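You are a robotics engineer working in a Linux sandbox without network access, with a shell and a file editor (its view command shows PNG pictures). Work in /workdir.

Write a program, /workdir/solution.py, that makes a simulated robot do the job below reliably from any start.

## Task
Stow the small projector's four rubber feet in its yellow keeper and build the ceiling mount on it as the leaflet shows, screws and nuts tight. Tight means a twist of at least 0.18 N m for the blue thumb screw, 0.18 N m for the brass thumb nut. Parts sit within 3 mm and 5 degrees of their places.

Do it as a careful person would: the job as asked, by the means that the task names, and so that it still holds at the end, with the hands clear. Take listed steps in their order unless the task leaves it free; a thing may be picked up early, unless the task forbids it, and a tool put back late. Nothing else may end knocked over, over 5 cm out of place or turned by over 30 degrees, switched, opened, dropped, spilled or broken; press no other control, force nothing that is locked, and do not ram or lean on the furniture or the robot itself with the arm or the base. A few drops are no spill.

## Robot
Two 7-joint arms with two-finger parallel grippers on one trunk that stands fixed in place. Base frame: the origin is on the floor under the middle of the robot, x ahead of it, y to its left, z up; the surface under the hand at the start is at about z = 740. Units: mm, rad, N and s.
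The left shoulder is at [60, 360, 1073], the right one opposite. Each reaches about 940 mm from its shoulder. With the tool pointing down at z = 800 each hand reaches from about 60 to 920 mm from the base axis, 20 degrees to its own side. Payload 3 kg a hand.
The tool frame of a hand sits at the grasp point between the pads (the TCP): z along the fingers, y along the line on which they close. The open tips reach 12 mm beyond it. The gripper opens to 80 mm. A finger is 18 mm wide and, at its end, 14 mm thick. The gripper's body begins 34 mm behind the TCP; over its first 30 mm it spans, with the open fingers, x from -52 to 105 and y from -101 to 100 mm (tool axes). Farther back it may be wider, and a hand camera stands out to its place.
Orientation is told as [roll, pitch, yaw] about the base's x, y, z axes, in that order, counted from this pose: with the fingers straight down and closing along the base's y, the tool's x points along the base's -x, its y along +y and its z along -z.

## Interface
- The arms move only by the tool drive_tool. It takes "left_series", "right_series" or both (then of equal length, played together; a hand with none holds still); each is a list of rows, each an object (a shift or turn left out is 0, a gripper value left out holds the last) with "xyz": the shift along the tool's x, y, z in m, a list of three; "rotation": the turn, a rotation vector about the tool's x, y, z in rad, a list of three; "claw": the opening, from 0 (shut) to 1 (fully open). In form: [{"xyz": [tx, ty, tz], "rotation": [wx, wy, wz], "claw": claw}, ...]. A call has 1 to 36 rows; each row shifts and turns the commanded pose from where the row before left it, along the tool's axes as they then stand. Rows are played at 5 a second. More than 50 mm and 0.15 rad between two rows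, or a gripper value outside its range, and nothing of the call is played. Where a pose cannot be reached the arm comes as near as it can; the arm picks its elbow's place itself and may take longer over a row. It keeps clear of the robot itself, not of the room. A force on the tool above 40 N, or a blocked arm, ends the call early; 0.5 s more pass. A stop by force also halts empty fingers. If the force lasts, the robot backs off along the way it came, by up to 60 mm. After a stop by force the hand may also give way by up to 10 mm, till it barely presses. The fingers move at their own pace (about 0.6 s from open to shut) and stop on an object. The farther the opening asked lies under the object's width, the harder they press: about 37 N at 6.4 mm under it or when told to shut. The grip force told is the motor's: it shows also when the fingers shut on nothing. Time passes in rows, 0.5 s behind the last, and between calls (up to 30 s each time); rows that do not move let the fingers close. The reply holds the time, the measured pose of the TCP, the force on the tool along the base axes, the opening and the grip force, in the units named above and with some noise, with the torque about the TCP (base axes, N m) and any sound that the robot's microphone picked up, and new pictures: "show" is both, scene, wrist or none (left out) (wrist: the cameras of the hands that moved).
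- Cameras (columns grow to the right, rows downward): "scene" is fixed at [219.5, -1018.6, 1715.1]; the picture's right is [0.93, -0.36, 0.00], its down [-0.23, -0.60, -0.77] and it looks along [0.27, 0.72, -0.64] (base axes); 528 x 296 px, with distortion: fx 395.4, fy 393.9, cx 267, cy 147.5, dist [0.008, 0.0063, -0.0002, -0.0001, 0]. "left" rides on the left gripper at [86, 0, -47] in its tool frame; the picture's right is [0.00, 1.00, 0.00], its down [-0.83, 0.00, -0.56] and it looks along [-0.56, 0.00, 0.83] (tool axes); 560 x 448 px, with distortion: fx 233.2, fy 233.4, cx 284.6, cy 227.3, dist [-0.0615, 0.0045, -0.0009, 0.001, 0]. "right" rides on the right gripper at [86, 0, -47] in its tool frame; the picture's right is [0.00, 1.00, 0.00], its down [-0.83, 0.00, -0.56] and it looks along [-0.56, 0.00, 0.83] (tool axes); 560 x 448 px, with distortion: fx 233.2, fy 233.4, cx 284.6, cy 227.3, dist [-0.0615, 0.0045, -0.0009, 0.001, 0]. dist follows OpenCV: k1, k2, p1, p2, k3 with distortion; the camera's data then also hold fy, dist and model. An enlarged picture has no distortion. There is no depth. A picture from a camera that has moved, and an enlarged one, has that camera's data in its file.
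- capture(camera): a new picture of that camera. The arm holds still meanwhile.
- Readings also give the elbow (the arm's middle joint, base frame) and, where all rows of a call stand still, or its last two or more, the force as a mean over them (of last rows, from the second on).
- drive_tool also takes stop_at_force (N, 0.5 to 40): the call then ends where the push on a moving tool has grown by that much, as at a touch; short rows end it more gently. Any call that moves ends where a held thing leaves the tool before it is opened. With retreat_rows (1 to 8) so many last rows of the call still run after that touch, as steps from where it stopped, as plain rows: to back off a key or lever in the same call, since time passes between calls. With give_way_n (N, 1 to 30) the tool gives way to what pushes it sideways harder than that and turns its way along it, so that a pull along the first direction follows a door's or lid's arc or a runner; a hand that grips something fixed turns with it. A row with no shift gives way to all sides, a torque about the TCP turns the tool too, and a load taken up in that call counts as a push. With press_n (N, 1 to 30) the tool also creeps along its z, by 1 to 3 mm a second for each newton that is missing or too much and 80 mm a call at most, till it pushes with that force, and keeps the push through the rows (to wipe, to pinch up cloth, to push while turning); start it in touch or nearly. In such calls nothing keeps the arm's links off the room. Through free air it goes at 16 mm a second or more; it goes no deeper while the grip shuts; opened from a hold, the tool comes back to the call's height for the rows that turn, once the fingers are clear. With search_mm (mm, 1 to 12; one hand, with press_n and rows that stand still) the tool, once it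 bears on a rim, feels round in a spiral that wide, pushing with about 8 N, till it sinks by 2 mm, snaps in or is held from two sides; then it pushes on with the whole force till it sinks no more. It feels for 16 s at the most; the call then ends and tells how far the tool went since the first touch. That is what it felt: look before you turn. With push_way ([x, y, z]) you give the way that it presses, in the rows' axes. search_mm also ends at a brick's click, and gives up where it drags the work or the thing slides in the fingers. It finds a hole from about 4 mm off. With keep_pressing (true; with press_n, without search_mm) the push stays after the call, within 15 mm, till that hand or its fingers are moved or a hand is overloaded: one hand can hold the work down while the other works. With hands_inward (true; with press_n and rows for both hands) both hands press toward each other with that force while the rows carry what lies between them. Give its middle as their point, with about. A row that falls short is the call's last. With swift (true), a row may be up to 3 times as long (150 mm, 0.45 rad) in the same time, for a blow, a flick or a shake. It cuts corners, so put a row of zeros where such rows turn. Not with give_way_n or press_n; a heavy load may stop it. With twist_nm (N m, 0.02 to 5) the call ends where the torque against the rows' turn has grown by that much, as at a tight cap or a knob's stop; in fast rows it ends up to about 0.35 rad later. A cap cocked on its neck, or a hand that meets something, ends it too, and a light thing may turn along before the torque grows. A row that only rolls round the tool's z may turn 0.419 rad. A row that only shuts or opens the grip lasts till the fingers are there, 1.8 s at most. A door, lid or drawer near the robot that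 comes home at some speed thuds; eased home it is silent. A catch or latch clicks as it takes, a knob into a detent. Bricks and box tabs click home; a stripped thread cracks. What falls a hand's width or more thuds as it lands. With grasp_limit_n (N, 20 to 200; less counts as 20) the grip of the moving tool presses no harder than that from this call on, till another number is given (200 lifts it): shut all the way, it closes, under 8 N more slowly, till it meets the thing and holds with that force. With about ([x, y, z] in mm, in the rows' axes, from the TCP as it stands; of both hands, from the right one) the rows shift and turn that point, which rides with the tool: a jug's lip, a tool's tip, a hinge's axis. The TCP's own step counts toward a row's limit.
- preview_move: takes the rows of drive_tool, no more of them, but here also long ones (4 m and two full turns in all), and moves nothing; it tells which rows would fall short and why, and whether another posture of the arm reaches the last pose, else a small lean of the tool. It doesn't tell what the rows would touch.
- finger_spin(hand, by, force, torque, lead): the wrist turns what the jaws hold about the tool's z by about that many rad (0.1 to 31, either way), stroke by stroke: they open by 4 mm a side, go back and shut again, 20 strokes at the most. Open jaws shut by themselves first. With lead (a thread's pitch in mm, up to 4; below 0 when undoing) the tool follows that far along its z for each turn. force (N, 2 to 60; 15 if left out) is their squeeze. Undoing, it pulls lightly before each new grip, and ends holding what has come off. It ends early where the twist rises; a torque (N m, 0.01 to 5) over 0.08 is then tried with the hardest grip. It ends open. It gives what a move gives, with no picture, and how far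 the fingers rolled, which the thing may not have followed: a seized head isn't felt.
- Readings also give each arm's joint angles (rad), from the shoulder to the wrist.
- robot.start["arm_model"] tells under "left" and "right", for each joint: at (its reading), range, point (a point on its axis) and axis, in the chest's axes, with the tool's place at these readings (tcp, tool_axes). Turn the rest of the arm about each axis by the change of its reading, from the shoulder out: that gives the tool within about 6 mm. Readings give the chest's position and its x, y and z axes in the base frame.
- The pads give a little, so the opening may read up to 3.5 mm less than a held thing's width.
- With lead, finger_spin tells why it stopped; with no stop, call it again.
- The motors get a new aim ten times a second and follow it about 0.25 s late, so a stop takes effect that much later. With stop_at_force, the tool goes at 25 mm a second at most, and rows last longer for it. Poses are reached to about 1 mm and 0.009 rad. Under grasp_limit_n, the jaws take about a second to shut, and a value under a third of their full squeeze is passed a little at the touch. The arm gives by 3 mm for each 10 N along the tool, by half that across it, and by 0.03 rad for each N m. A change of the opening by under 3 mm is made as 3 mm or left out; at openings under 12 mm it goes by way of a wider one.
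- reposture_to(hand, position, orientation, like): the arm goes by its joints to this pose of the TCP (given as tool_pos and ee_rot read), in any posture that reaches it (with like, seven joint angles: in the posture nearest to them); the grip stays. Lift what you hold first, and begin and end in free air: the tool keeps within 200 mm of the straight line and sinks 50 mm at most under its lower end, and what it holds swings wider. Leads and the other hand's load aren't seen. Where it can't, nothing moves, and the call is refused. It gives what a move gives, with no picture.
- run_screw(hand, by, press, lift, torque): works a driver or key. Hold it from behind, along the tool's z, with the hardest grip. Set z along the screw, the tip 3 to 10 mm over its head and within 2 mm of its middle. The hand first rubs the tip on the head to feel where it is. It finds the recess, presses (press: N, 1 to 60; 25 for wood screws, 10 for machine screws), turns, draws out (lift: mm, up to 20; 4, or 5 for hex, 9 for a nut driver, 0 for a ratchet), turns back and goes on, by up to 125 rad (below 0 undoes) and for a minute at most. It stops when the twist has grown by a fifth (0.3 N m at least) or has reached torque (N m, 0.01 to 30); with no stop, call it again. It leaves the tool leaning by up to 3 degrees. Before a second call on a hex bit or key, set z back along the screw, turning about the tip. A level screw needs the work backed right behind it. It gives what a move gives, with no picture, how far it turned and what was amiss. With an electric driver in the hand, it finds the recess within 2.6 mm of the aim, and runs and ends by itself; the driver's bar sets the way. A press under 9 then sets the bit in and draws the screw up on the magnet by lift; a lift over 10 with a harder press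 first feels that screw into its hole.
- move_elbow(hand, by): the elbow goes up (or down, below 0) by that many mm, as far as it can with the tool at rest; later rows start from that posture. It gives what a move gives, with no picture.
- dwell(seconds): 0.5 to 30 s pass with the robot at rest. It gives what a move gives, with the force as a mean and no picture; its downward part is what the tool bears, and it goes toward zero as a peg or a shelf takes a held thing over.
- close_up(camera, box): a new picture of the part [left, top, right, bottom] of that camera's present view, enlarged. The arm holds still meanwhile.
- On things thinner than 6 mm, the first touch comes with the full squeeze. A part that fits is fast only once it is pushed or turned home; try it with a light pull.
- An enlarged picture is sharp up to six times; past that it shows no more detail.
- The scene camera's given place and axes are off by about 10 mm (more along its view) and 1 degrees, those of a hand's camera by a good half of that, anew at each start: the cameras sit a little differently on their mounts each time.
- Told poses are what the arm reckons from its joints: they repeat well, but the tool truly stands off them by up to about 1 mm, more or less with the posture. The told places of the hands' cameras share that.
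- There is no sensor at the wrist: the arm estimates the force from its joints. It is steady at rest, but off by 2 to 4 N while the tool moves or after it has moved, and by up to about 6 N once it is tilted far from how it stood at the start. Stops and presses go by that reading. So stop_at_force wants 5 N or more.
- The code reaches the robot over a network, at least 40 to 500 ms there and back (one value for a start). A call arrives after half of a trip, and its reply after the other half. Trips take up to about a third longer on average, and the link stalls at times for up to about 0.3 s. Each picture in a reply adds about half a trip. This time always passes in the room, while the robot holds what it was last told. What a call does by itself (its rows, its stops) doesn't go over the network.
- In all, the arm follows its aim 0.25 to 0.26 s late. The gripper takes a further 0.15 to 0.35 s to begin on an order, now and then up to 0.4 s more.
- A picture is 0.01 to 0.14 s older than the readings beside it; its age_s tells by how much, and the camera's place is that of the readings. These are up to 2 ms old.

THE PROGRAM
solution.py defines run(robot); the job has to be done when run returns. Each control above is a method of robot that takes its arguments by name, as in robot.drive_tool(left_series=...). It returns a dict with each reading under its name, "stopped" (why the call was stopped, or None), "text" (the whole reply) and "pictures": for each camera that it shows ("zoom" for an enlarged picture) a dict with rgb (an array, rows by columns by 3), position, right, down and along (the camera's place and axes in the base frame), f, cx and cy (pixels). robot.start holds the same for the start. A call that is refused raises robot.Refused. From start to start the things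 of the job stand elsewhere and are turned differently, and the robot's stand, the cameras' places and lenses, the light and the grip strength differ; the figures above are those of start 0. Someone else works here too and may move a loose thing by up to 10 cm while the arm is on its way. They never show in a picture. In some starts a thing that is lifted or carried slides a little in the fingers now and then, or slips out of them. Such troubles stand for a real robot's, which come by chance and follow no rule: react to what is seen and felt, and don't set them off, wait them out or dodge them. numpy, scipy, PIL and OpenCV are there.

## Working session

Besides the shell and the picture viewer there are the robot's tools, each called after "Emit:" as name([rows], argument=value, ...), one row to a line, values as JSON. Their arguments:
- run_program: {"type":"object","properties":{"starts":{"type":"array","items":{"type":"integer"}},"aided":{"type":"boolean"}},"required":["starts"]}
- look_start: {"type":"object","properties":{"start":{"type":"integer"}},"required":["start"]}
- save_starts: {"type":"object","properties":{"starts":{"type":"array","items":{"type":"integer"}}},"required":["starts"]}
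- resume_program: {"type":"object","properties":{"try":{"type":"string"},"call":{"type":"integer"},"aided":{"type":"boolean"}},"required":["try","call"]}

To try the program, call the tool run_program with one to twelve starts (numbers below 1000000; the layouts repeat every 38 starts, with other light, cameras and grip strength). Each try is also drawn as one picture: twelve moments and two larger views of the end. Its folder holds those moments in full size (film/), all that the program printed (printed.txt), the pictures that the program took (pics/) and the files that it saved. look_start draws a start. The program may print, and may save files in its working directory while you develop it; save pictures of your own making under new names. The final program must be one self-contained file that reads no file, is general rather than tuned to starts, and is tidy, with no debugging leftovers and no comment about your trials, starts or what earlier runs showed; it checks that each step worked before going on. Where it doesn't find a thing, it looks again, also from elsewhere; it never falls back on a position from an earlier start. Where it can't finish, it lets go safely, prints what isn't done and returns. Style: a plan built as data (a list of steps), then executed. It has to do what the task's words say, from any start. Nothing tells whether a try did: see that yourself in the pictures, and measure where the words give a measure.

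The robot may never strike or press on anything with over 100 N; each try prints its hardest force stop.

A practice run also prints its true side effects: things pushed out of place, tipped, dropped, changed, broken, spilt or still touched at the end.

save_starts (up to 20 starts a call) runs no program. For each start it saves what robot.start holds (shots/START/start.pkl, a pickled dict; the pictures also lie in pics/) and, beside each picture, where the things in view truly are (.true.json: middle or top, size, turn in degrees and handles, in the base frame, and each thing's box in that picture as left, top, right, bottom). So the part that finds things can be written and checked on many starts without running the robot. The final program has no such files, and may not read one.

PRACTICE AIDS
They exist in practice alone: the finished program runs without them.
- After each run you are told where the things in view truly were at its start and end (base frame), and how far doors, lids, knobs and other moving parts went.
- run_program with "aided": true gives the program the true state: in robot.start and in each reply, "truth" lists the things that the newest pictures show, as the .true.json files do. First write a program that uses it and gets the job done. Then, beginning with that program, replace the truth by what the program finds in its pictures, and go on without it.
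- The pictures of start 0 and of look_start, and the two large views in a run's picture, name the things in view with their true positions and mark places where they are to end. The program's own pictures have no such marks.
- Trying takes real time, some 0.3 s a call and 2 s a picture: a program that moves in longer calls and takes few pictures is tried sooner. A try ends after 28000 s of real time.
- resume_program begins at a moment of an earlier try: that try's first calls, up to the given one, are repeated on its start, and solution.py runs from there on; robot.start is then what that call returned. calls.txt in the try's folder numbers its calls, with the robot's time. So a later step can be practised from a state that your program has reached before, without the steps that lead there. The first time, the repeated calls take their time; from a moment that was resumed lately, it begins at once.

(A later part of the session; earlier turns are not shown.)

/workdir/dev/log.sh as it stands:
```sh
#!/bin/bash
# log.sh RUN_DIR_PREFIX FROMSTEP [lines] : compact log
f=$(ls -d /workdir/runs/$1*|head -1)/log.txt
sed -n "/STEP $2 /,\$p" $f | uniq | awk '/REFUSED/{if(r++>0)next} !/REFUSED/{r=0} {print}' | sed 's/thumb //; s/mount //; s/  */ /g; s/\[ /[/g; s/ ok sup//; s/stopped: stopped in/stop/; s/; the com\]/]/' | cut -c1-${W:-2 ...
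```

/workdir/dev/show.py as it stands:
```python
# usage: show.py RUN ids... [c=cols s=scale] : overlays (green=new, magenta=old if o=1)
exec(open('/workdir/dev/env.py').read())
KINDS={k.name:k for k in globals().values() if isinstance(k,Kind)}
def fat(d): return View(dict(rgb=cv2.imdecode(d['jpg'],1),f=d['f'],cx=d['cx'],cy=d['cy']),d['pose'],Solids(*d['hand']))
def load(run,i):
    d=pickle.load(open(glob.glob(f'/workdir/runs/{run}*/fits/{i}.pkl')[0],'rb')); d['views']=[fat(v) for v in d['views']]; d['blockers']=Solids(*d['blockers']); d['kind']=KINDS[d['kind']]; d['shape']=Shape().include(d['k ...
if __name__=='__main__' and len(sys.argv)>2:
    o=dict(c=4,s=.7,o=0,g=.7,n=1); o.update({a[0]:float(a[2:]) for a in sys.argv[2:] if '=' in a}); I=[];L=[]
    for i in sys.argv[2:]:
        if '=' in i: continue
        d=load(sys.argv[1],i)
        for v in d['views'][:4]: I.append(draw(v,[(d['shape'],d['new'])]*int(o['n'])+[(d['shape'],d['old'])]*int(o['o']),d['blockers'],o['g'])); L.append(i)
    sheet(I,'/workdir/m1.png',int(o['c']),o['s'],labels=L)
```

Emit:
run_program(starts=[102,103,104,105,106,107,108,109])

```text
start 102: the program ran to its end; ended at 966 s after 599 calls; force stops 0; side effects: none; picture: runs/054_start102/film.png
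truly, at the start (base frame, mm): small projector middle [693.0, 97.0, 787.0], turned -92.0 degrees; rubber foot middle [635.0, 199.0, 838.0], turned -92.0 degrees; rubber foot middle [779.0, 193.0, 838.0], turned -92.0 degrees; rubber foot middle [628.0, -1.0, 838.0], turned -92.0 degrees; rubber foot middle [771.0, -7.0, 838.0], turned -92.0 degrees; white spacer middle [672.0, -310.0, 749.0], turned -38.0 degrees; white spacer middle [529.0, -3.0, 749.0], turned -142.0 degrees; white spacer middle [825.0, -125.0, 749.0], turned -82.0 degrees; white spacer middle [549.0, -328.0, 749.0], turned 104.0 degrees; mount arm middle [666.0, 410.0, 764.0], turned 75.0 degrees; mount arm middle [647.0, 340.0, 764.0], turned -105.0 degrees; mount disc middle [826.0, -258.0, 764.0], turned 3.0 degrees; drop post middle [888.0, 381.0, 784.0], turned 168.0 degrees; red locking pin middle [601.0, -237.0, 764.0], turned -90.0 degrees; blue thumb screw middle [532.0, 53.0, 753.0], turned 13.0 degrees; blue thumb screw middle [613.0, -292.0, 753.0], turned 35.0 degrees
truly, at the end (base frame, mm): small projector middle [670.0, 65.0, 787.0], turned -93.0 degrees; rubber foot middle [601.0, 123.0, 831.0], turned -78.0 degrees; rubber foot middle [599.0, 87.0, 831.0], turned -94.0 degrees; rubber foot middle [598.0, 50.0, 830.0], turned -59.0 degrees; rubber foot middle [596.0, 14.0, 831.0], turned -138.0 degrees; white spacer middle [748.0, -39.0, 838.0], turned -44.0 degrees; white spacer middle [758.0, 161.0, 838.0], turned -40.0 degrees; white spacer middle [614.0, 168.0, 838.0], turned -116.0 degrees; white spacer middle [604.0, -32.0, 838.0], turned 175.0 degrees; mount arm middle [684.0, 143.0, 846.0], turned 87.0 degrees; mount arm middle [677.0, -14.0, 846.0], turned -94.0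 degrees; mount disc middle [826.0, -258.0, 764.0], turned 3.0 degrees; drop post middle [888.0, 381.0, 784.0], turned 168.0 degrees; red locking pin middle [601.0, -237.0, 764.0], turned -90.0 degrees; blue thumb screw middle [748.0, -39.0, 849.0], turned -143.0 degrees; blue thumb screw middle [614.0, 168.0, 849.0], turned 177.0 degrees
ENOUGH at 20 t 966 cpu 395 | pull | 7:rubber foot does not go home | 20:thumb screw cannot be got at | 20:thumb screw cannot be got at | 20:thumb screw cannot be got at | 20:thumb screw cannot be got at | 20:thumb screw cannot be got at | 20:thumb screw cannot be got at (8 events)

start 103: the program ran to its end; ended at 1934 s after 1465 calls; force stops 0; side effects: none; picture: runs/054_start103/film.png
truly, at the start (base frame, mm): small projector middle [687.0, 69.0, 787.0], turned -2.0 degrees; rubber foot middle [585.0, 10.0, 838.0], turned -2.0 degrees; rubber foot middle [589.0, 154.0, 838.0], turned -2.0 degrees; rubber foot middle [785.0, 5.0, 838.0], turned -2.0 degrees; rubber foot middle [789.0, 149.0, 838.0], turned -2.0 degrees; white spacer middle [482.0, 46.0, 749.0], turned 80.0 degrees; white spacer middle [516.0, -80.0, 749.0], turned 41.0 degrees; white spacer middle [525.0, 100.0, 749.0], turned -94.0 degrees; white spacer middle [636.0, -206.0, 757.0], turned 179.0 degrees; mount arm middle [667.0, 427.0, 752.0], turned -114.0 degrees; mount arm middle [545.0, 289.0, 764.0], turned -109.0 degrees; mount disc middle [819.0, -198.0, 764.0], turned -86.0 degrees; drop post middle [862.0, 199.0, 784.0], turned -89.0 degrees; red locking pin middle [603.0, -234.0, 764.0], turned -90.0 degrees; blue thumb screw middle [860.0, 94.0, 753.0], turned -120.0 degrees; blue thumb screw middle [624.0,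 -113.0, 761.0], turned -14.0 degrees
truly, at the end (base frame, mm): small projector middle [629.0, 71.0, 787.0], turned 2.0 degrees; rubber foot middle [650.0, 1.0, 831.0], turned 33.0 degrees; rubber foot middle [614.0, -1.0, 831.0], turned 17.0 degrees; rubber foot middle [686.0, 2.0, 831.0], turned 32.0 degrees; rubber foot middle [578.0, -3.0, 831.0], turned 18.0 degrees; white spacer middle [525.0, 149.0, 838.0], turned -131.0 degrees; white spacer middle [532.0, 5.0, 838.0], turned 103.0 degrees; white spacer middle [725.0, 157.0, 838.0], turned -148.0 degrees; white spacer middle [731.0, 14.0, 838.0], turned -141.0 degrees; mount arm middle [550.0, 78.0, 846.0], turned -178.0 degrees; mount arm middle [706.0, 84.0, 846.0], turned 2.0 degrees; mount disc middle [628.0, 82.0, 872.0], turned -178.0 degrees; drop post middle [628.0, 82.0, 895.0], turned -178.0 degrees; red locking pin middle [628.0, 71.0, 878.0], turned 1.0 degrees; blue thumb screw middle [725.0, 158.0, 846.0], turned 19.0 degrees; blue thumb screw middle [532.0, 6.0, 846.0], turned -111.0 degrees
DONE t 1934 cpu 108 | pull | pull | pull | 19:thumb screw or something else was in way of fingers (4 events)

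start 104: the program ran to its end; ended at 2125 s after 1471 calls; force stops 0; side effects: none; picture: runs/054_start104/film.png
truly, at the start (base frame, mm): small projector middle [689.0, 30.0, 787.0], turned -90.0 degrees; rubber foot middle [628.0, 130.0, 838.0], turned -90.0 degrees; rubber foot middle [772.0, 130.0, 838.0], turned -90.0 degrees; rubber foot middle [628.0, -70.0, 838.0], turned -90.0 degrees; rubber foot middle [772.0, -70.0, 838.0], turned -90.0 degrees; white spacer middle [518.0, -249.0, 749.0], turned 27.0 degrees; white spacer middle [640.0, -405.0, 749.0], turned 117.0 degrees; white spacer middle [520.0, -201.0, 749.0], turned 124.0 degrees; white spacer middle [759.0, -370.0, 749.0], turned -43.0 degrees; mount arm middle [523.0, 338.0, 761.0], turned -65.0 degrees; mount arm middle [621.0, 251.0, 764.0], turned -83.0 degrees; mount disc middle [808.0, -244.0, 764.0], turned -86.0 degrees; drop post middle [922.0, 309.0, 784.0], turned 160.0 degrees; red locking pin middle [601.0, -287.0, 764.0], turned -90.0 degrees; blue thumb screw middle [838.0, -28.0, 753.0], turned -178.0 degrees; blue thumb screw middle [529.0, -75.0, 753.0], turned 147.0 degrees
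truly, at the end (base frame, mm): small projector middle [665.0, 55.0, 787.0], turned -103.0 degrees; rubber foot middle [608.0, 123.0, 831.0], turned -72.0 degrees; rubber foot middle [600.0, 88.0, 831.0], turned -88.0 degrees; rubber foot middle [591.0, 53.0, 831.0], turned -132.0 degrees; rubber foot middle [584.0, 17.0, 831.0], turned -117.0 degrees; white spacer middle [768.0, 134.0, 838.0], turned 71.0 degrees; white spacer middle [725.0, -60.0, 838.0], turned 154.0 degrees; white spacer middle [627.0, 166.0, 838.0], turned 167.0 degrees; white spacer middle [584.0, -30.0, 838.0], turned -6.0 degrees; mount arm middle [692.0, 129.0, 846.0], turned 77.0 degrees; mount arm middle [660.0, -24.0, 846.0], turned -102.0 degrees; mount disc middle [677.0, 53.0, 872.0], turned -102.0 degrees; drop post middle [677.0, 53.0, 895.0], turned 78.0 degrees; red locking pin middle [666.0, 55.0, 878.0], turned -102.0 degrees; blue thumb screw middle [724.0, -61.0, 846.0], turned 154.0 degrees; blue thumb screw middle [768.0, 134.0, 846.0], turned 21.0 degrees
DONE t 2125 cpu 91 | pull (1 events)

start 105: the program ran to its end; ended at 1721 s after 1328 calls; force stops 0; side effects: none; picture: runs/054_start105/film.png
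truly, at the start (base frame, mm): small projector middle [600.0, 138.0, 787.0], turned -95.0 degrees; rubber foot middle [547.0, 242.0, 838.0], turned -95.0 degrees; rubber foot middle [691.0, 231.0, 838.0], turned -95.0 degrees; rubber foot middle [531.0, 43.0, 838.0], turned -95.0 degrees; rubber foot middle [675.0, 31.0, 838.0], turned -95.0 degrees; white spacer middle [585.0, -66.0, 757.0], turned -90.0 degrees; white spacer middle [441.0, -259.0, 749.0], turned -53.0 degrees; white spacer middle [543.0, -264.0, 749.0], turned -48.0 degrees; white spacer middle [659.0, -27.0, 749.0], turned -80.0 degrees; mount arm middle [598.0, 483.0, 752.0], turned 88.0 degrees; mount arm middle [590.0, 341.0, 764.0], turned -92.0 degrees; mount disc middle [772.0, -106.0, 764.0], turned -88.0 degrees; drop post middle [804.0, 117.0, 784.0], turned 130.0 degrees; red locking pin middle [551.0, -187.0, 764.0], turned -90.0 degrees; blue thumb screw middle [538.0, -92.0, 761.0], turned 24.0 degrees; blue thumb screw middle [461.0, -116.0, 753.0], turned -64.0 degrees
truly, at the end (base frame, mm): small projector middle [599.0, 135.0, 787.0], turned -94.0 degrees; rubber foot middle [528.0, 159.0, 831.0], turned -79.0 degrees; rubber foot middle [531.0, 195.0, 831.0], turned -95.0 degrees; rubber foot middle [523.0, 87.0, 831.0], turned -51.0 degrees; rubber foot middle [525.0, 123.0, 831.0], turned -64.0 degrees; white spacer middle [530.0, 41.0, 838.0], turned -83.0 degrees; white spacer middle [544.0, 239.0, 838.0], turned 6.0 degrees; white spacer middle [674.0, 30.0, 838.0], turned -15.0 degrees; white spacer middle [688.0, 229.0, 838.0], turned -63.0 degrees; mount arm middle [615.0, 212.0, 846.0], turned 87.0 degrees; mount arm middle [604.0, 57.0, 846.0], turned -94.0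 degrees; mount disc middle [609.0, 136.0, 872.0], turned -94.0 degrees; drop post middle [609.0, 136.0, 895.0], turned 86.0 degrees; red locking pin middle [598.0, 137.0, 878.0], turned -95.0 degrees; blue thumb screw middle [545.0, 239.0, 846.0], turned 7.0 degrees; blue thumb screw middle [674.0, 29.0, 846.0], turned -102.0 degrees
DONE t 1721 cpu 81 | 9:rubber foot does not go home (1 events)

start 106: the program ran to its end; ended at 2152 s after 1613 calls; force stops 0; side effects: none; picture: runs/054_start106/film.png
truly, at the start (base frame, mm): small projector middle [624.0, -23.0, 787.0], turned -84.0 degrees; rubber foot middle [552.0, 70.0, 838.0], turned -84.0 degrees; rubber foot middle [695.0, 86.0, 838.0], turned -84.0 degrees; rubber foot middle [574.0, -129.0, 838.0], turned -84.0 degrees; rubber foot middle [717.0, -113.0, 838.0], turned -84.0 degrees; white spacer middle [657.0, -210.0, 757.0], turned 176.0 degrees; white spacer middle [559.0, -244.0, 757.0], turned 152.0 degrees; white spacer middle [398.0, -408.0, 749.0], turned -8.0 degrees; white spacer middle [628.0, -265.0, 757.0], turned 144.0 degrees; mount arm middle [578.0, 342.0, 752.0], turned -108.0 degrees; mount arm middle [539.0, 202.0, 764.0], turned -76.0 degrees; mount disc middle [770.0, -270.0, 764.0], turned -90.0 degrees; drop post middle [739.0, 369.0, 784.0], turned 56.0 degrees; red locking pin middle [564.0, -345.0, 764.0], turned -87.0 degrees; blue thumb screw middle [557.0, -439.0, 753.0], turned -140.0 degrees; blue thumb screw middle [745.0, -388.0, 753.0], turned 141.0 degrees
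truly, at the end (base frame, mm): small projector middle [609.0, -9.0, 787.0], turned -83.0 degrees; rubber foot middle [540.0, -36.0, 831.0], turned -128.0 degrees; rubber foot middle [545.0, -71.0, 830.0], turned 53.0 degrees; rubber foot middle [536.0, -1.0, 831.0], turned -113.0 degrees; rubber foot middle [531.0, 35.0, 831.0], turned -98.0 degrees; white spacer middle [536.0, 82.0, 838.0], turned -130.0 degrees; white spacer middle [703.0, -98.0, 838.0], turned 141.0 degrees; white spacer middle [561.0, -116.0, 838.0], turned -120.0 degrees; mount arm middle [610.0, 70.0, 846.0], turned 98.0 degrees; mount arm middle [629.0, -85.0, 846.0], turned -83.0 degrees; mount disc middle [621.0, -9.0, 872.0], turned -83.0 degrees; drop post middle [621.0, -8.0, 895.0], turned 97.0 degrees; red locking pin middle [610.0, -10.0, 878.0], turned -82.0 degrees; blue thumb screw middle [703.0, -98.0, 846.0], turned -113.0 degrees; blue thumb screw middle [560.0, -116.0, 846.0], turned -101.0 degrees; blue thumb screw middle [536.0, 83.0, 846.0], turned 141.0 degrees
DONE t 2152 cpu 135 | 6:left arm was stopped: stopped (left hand): held thing left t | pull | 35:thumb nut could not be lifted (3 events)

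start 107: the program ran to its end; ended at 1829 s after 1415 calls; force stops 1, the hardest at 40 N; side effects: none; picture: runs/054_start107/film.png
truly, at the start (base frame, mm): small projector middle [687.0, -22.0, 787.0], turned -87.0 degrees; rubber foot middle [620.0, 75.0, 838.0], turned -87.0 degrees; rubber foot middle [764.0, 83.0, 838.0], turned -87.0 degrees; rubber foot middle [631.0, -125.0, 838.0], turned -87.0 degrees; rubber foot middle [774.0, -117.0, 838.0], turned -87.0 degrees; white spacer middle [533.0, 13.0, 749.0], turned -53.0 degrees; white spacer middle [807.0, -247.0, 749.0], turned 32.0 degrees; white spacer middle [501.0, -152.0, 749.0], turned -164.0 degrees; white spacer middle [730.0, -424.0, 749.0], turned -172.0 degrees; mount arm middle [599.0, 275.0, 764.0], turned 71.0 degrees; mount arm middle [552.0, 199.0, 762.0], turned -110.0 degrees; mount disc middle [925.0, -359.0, 764.0], turned 105.0 degrees; drop post middle [759.0, 174.0, 784.0], turned -87.0 degrees; red locking pin middle [601.0, -337.0, 764.0], turned -90.0 degrees; blue thumb screw middle [664.0, -441.0, 753.0], turned -50.0 degrees; blue thumb screw middle [770.0, -199.0, 753.0], turned -149.0 degrees
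truly, at the end (base frame, mm): small projector middle [685.0, -24.0, 787.0], turned -87.0 degrees; rubber foot middle [610.0, 27.0, 831.0], turned -57.0 degrees; rubber foot middle [617.0, -81.0, 831.0], turned -147.0 degrees; rubber foot middle [613.0, -10.0, 831.0], turned -102.0 degrees; rubber foot middle [615.0, -46.0, 831.0], turned -102.0 degrees; white spacer middle [762.0, 81.0, 838.0], turned -118.0 degrees; white spacer middle [629.0, -126.0, 838.0], turned 93.0 degrees; white spacer middle [618.0, 73.0, 838.0], turned -132.0 degrees; white spacer middle [773.0, -119.0, 838.0], turned -166.0 degrees; mount arm middle [692.0, 55.0, 846.0], turned 94.0 degrees; mount arm middle [700.0, -101.0, 846.0], turned -88.0 degrees; mount disc middle [695.0, -23.0, 872.0], turned 93.0 degrees; drop post middle [695.0, -23.0, 895.0], turned -87.0 degrees; red locking pin middle [684.0, -24.0, 878.0], turned -86.0 degrees; blue thumb screw middle [773.0, -119.0, 846.0], turned -138.0 degrees; blue thumb screw middle [619.0, 73.0, 846.0], turned -79.0 degrees
DONE t 1830 cpu 77 | 38:drop post is not seen where it should be (1 events)

start 108: the program ran to its end; ended at 2290 s after 1478 calls; force stops 0; side effects: none; picture: runs/054_start108/film.png
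truly, at the start (base frame, mm): small projector middle [736.0, 122.0, 787.0], turned -90.0 degrees; rubber foot middle [675.0, 222.0, 838.0], turned -90.0 degrees; rubber foot middle [819.0, 222.0, 838.0], turned -90.0 degrees; rubber foot middle [675.0, 22.0, 838.0], turned -90.0 degrees; rubber foot middle [819.0, 22.0, 838.0], turned -90.0 degrees; white spacer middle [574.0, 11.0, 749.0], turned 37.0 degrees; white spacer middle [567.0, -192.0, 749.0], turned -8.0 degrees; white spacer middle [485.0, -39.0, 749.0], turned 104.0 degrees; white spacer middle [683.0, -20.0, 748.0], turned 1.0 degrees; mount arm middle [679.0, 459.0, 763.0], turned -94.0 degrees; mount arm middle [688.0, 336.0, 762.0], turned -95.0 degrees; mount disc middle [870.0, -120.0, 764.0], turned -90.0 degrees; drop post middle [910.0, 79.0, 784.0], turned -99.0 degrees; red locking pin middle [651.0, -187.0, 764.0], turned -90.0 degrees; blue thumb screw middle [666.0, -298.0, 753.0], turned 105.0 degrees; blue thumb screw middle [798.0, -237.0, 753.0], turned 84.0 degrees
truly, at the end (base frame, mm): small projector middle [670.0, 149.0, 787.0], turned -89.0 degrees; rubber foot middle [597.0, 202.0, 831.0], turned -89.0 degrees; rubber foot middle [598.0, 130.0, 831.0], turned -89.0 degrees; rubber foot middle [598.0, 166.0, 831.0], turned -59.0 degrees; rubber foot middle [599.0, 94.0, 831.0], turned -89.0 degrees; white spacer middle [607.0, 248.0, 838.0], turned 51.0 degrees; white spacer middle [611.0, 48.0, 838.0], turned 73.0 degrees; white spacer middle [755.0, 50.0, 838.0], turned 113.0 degrees; mount arm middle [683.0, 71.0, 846.0], turned -90.0 degrees; mount arm middle [680.0, 228.0, 846.0], turned 91.0 degrees; mount disc middle [681.0, 150.0, 872.0], turned -89.0 degrees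; drop post middle [681.0, 150.0, 895.0], turned -88.0 degrees; red locking pin middle [670.0, 149.0, 878.0], turned -89.0 degrees; blue thumb screw middle [755.0, 50.0, 846.0], turned 180.0 degrees; blue thumb screw middle [607.0, 247.0, 846.0], turned 177.0 degrees; blue thumb screw middle [751.0, 250.0, 846.0], turned 47.0 degrees
DONE t 2290 cpu 111 | pull | pull | 10:drop post was not between jaws as planned | 33:mount disc is not seen where it should be (4 events)

start 109: the program ran to its end; ended at 2222 s after 1525 calls; force stops 0; side effects: none; picture: runs/054_start109/film.png
truly, at the start (base frame, mm): small projector middle [639.0, -20.0, 787.0], turned -90.0 degrees; rubber foot middle [578.0, 80.0, 838.0], turned -90.0 degrees; rubber foot middle [722.0, 80.0, 838.0], turned -90.0 degrees; rubber foot middle [578.0, -120.0, 838.0], turned -90.0 degrees; rubber foot middle [722.0, -120.0, 838.0], turned -90.0 degrees; white spacer middle [730.0, -239.0, 749.0], turned 148.0 degrees; white spacer middle [677.0, -308.0, 749.0], turned 94.0 degrees; white spacer middle [689.0, -391.0, 749.0], turned -35.0 degrees; white spacer middle [422.0, -34.0, 749.0], turned 128.0 degrees; mount arm middle [468.0, 318.0, 758.0], turned -65.0 degrees; mount arm middle [478.0, 185.0, 764.0], turned -102.0 degrees; mount disc middle [832.0, -348.0, 764.0], turned -92.0 degrees; drop post middle [832.0, 335.0, 784.0], turned 89.0 degrees; red locking pin middle [551.0, -337.0, 764.0], turned -90.0 degrees; blue thumb screw middle [670.0, -183.0, 753.0], turned 148.0 degrees; blue thumb screw middle [476.0, -92.0, 753.0], turned 83.0 degrees
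truly, at the end (base frame, mm): small projector middle [666.0, 0.0, 787.0], turned -98.0 degrees; rubber foot middle [602.0, 65.0, 831.0], turned -69.0 degrees; rubber foot middle [588.0, -43.0, 831.0], turned -158.0 degrees; rubber foot middle [592.0, -8.0, 831.0], turned -128.0 degrees; rubber foot middle [597.0, 28.0, 831.0], turned -125.0 degrees; white spacer middle [592.0, -90.0, 838.0], turned 171.0 degrees; white spacer middle [762.0, 89.0, 838.0], turned 144.0 degrees; white spacer middle [734.0, -110.0, 838.0], turned 13.0 degrees; white spacer middle [619.0, 108.0, 838.0], turned 173.0 degrees; mount arm middle [688.0, 76.0, 846.0], turned 82.0 degrees; mount arm middle [666.0, -78.0, 846.0], turned -98.0 degrees; mount disc middle [676.0, 0.0, 872.0], turned -99.0 degrees; drop post middle [676.0, 0.0, 895.0], turned 81.0 degrees; red locking pin middle [665.0, 1.0, 878.0], turned -98.0 degrees; blue thumb screw middle [761.0, 88.0, 846.0], turned 8.0 degrees; blue thumb screw middle [619.0, 108.0, 846.0], turned 20.0 degrees
DONE t 2222 cpu 104 | 5:rubber foot does not go home | 5:rubber foot does not go home | 5:rubber foot does not go home | 7:rubber foot does not go home | pull (5 events)
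```

```bash
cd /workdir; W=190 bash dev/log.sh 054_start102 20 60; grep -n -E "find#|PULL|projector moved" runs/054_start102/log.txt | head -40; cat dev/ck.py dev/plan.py
```

```text
STEP 20 place screw 4 in its socket
 sits False out -93.87 aside 183.50 angle 89.2
 SETBACK sb2 call 515: the screw cannot be got at @ place>way_out
 find#12 screw x1 4v 3s 0.65(871,18,752 89°)
 sits False out -94.48 aside 183.32 angle 89.9
 SETBACK sb3 call 531: the screw cannot be got at @ place>way_out
 find#13 screw x1 4v 3s 0.67(871,18,752 90°)
 sits False out -94.50 aside 183.32 angle 90.5
 SETBACK sb4 call 544: the screw cannot be got at @ place>way_out
 find#14 screw x1 4v 1s 0.66(871,18,752 90°)
 sits False out -94.25 aside 183.02 angle 90.6
 SETBACK sb5 call 557: the screw cannot be got at @ place>way_out
 find#15 screw x1 4v 3s 0.65(871,18,752 90°)
 sits False out -94.58 aside 183.34 angle 90.1
 SETBACK sb6 call 570: the screw cannot be got at @ place>way_out
 find#16 screw x1 4v 1s 0.67(872,18,752 90°)
 sits False out -94.59 aside 183.75 angle 90.3
 SETBACK sb7 call 583: the screw cannot be got at @ place>way_out
 find#17 screw x1 4v 1s 0.69(871,18,752 90°)
ENOUGH at 20 t 966 cpu 395 | pull | 7:rubber foot does not go home | 20:screw cannot be got at | 20:thumb screw cannot be got at | 20:thumb screw cannot be got at | 20:thumb screw cannot be 
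4:  find#1 leaflet x1 60v 4s 0.69(993,79,872 1°)
5:  find#2 mount disc x1 60v 2s 0.80(825,-257,763 0°)
6:  find#3 mount arm x2 60v 3s 0.80(646,339,763 0°) 0.79(665,409,763 0°)
7:  find#4 drop post x1 60v 5s 0.82(887,381,783 0°)
8:  find#5 screw tray x1 60v 3s 0.75(636,-184,756 0°)
9:  find#6 arm tray x1 60v 3s 0.77(655,374,752 0°)
10:  find#7 post stand x1 60v 2s 0.75(824,325,748 0°)
11:  find#8 locking pin x1 60v 2s 0.75(600,-237,764 88°)
12:  find#9 thumb screw x4 60v 4s 0.78(525,-165,754 89°) 0.76(872,18,753 89°) 0.74(532,53,753 89°) 0.72(612,-291,754 89°)
13:  find#10 thumb nut x2 60v 2s 0.85(649,-172,757 2°) 0.81(765,-110,748 1°)
14:  find#11 spacer x4 60v 3s 0.84(824,-124,749 0°) 0.82(670,-310,749 0°) 0.81(528,-2,750 0°) 0.76(547,-328,750 0°)
17: PULL right [702.77  95.86 740.24] -> [678.1   64.37 740.24] 0 deg cpu 39
21:   projector moved by 2.5
258:  find#12 thumb screw x1 4v 3s 0.65(871,18,752 89°)
261:  find#13 thumb screw x1 4v 3s 0.67(871,18,752 90°)
264:  find#14 thumb screw x1 4v 1s 0.66(871,18,752 90°)
267:  find#15 thumb screw x1 4v 3s 0.65(871,18,752 90°)
270:  find#16 thumb screw x1 4v 1s 0.67(872,18,752 90°)
273:  find#17 thumb screw x1 4v 1s 0.69(871,18,752 90°)
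SEATS=lambda plan:[s.seat for s in plan if s.action=='place']
# offline worker from a run's checkpoint: w,plan=state('016_start0','ck6')
exec(open('/workdir/dev/show.py').read().split("if __name__")[0])
class Fake:
    class Refused(Exception): pass
    def __init__(s,n): s.start=pickle.load(open(f'/workdir/shots/{n%38}/start.pkl','rb'))
def rebuild(sc,st,plan):
    sc.table,sc.free,sc.outline=st['table'],st['free'],st['outline']; sc.things=[]; sc.clutter=Solids(*st.get("clutter",()))
    if sc.free.shape[1]==2: sc.free=np.c_[sc.free,np.full(len(sc.free),45)]
    for n,p,s,f in st['things']:
        t=Thing(KINDS[n],p); t.seat=next((x.seat for x in plan if x.seat and x.seat.name==s),None); t.fast=bool(f&1); t.aligned=f>1; sc.things.append(t)
def state(run,name):
    d=glob.glob(f'/workdir/runs/{run}*')[0]; st=pickle.load(open(f'{d}/{name}.pkl','rb')); plan=build_plan(); w=Worker(Fake(int(d.split('start')[-1])),SEATS(plan)); rebuild(w.scene,st,plan)
    w.hands[0].readings.update(st.get('readings',{}))
    for h,m in zip(w.hands,st['mounts']): h.mount=m
    for h,l in zip(w.hands,st.get('loads',[])):
        if l: h.load=w.scene.things[l[0]]; h.grip=Grip(*l[1]); h.hold=l[2]
    w.planner.shunned=st.get('shunned',[])
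    return w,plan
def finds(run,i):
    d=glob.glob(f'/workdir/runs/{run}*')[0]; f=pickle.load(open(f'{d}/finds/{i}.pkl','rb')); V=[]
    for x in pickle.load(open(f'{d}/finds/v{f["views"]}.pkl','rb')): v=fat(x); v.wood=x['wood']; V.append(v)
    sc=Scene(740); rebuild(sc,f['scene'],build_plan()); return KINDS[f['kind']],f['count'],V,sc,f['region'],f['found']
def things(w):
    for t in w.scene.things: print(' ',t.kind.name,t.middle,'tilt %d'%np.degrees(np.arccos(np.clip(t.pose[2,2],-1,1))),t.seat and t.seat.name or '')
# offline planner test with perfect execution
exec(open('/workdir/dev/ck.py').read())
def scene(s):
    g=[x for x in sorted(glob.glob(f'/workdir/runs/[0-9]*_start{s}/ck1.pkl')) if x.split('/')[-2]>'024']
    if g: return state(g[-1].split('/')[-2],'ck1')
    plan=build_plan(); w=Worker(Fake(s),SEATS(plan)); T=pickle.load(open(f'/workdir/dev/scenes/{s}.pkl','rb'))
    w.scene.things=[Thing(KINDS[n],p) for n,p in T]; w.scene.table=T[0][1][2,3]; w.scene.free,w.scene.outline=pickle.load(open(f'/workdir/dev/scenes/{s}t.pkl','rb')); return w,plan
def topmap(w,size=.45,extra=()):
    im=np.full((int(800*size),int(1240*size),3),255,np.uint8); px=lambda p:np.round(np.c_[(620-p[:,1])*size,(1050-p[:,0])*size]).astype(np.int32)
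    cv2.polylines(im,[px(w.scene.outline)],True,(150,150,150))
    col=dict(white=(0,160,0),dark=(0,0,0),blue=(255,0,0),yellow=(0,170,220),red=(0,0,255),grey=(130,130,130))
    for t in w.scene.things:
        for h in t.solids.hulls(): cv2.polylines(im,[cv2.convexHull(px(h))],True,col[t.kind.colour])
    for h in list(extra)+list(w.scene.clutter.hulls()): cv2.polylines(im,[cv2.convexHull(px(h))],True,(255,0,255))
    for y in(360,-360): cv2.circle(im,tuple(px(np.array([[60,y]]))[0].tolist()),int(795*size),(200,200,255))
    return im
def grid(ims,cols,out='/workdir/m1.png'):
    while len(ims)%cols: ims.append(ims[0]*0+255)
    cv2.imwrite(out,np.vstack([np.hstack(ims[i:i+cols]) for i in range(0,len(ims),cols)]))
def stuck(s):
    w,plan=scene(s); rebuild(w.scene,pickle.load(open(f'/workdir/dev/stuck{s}.pkl','rb')),plan); return w,plan
def label(im,t): cv2.putText(im,str(t),(5,18),0,.6,(0,0,0),2); return im
```

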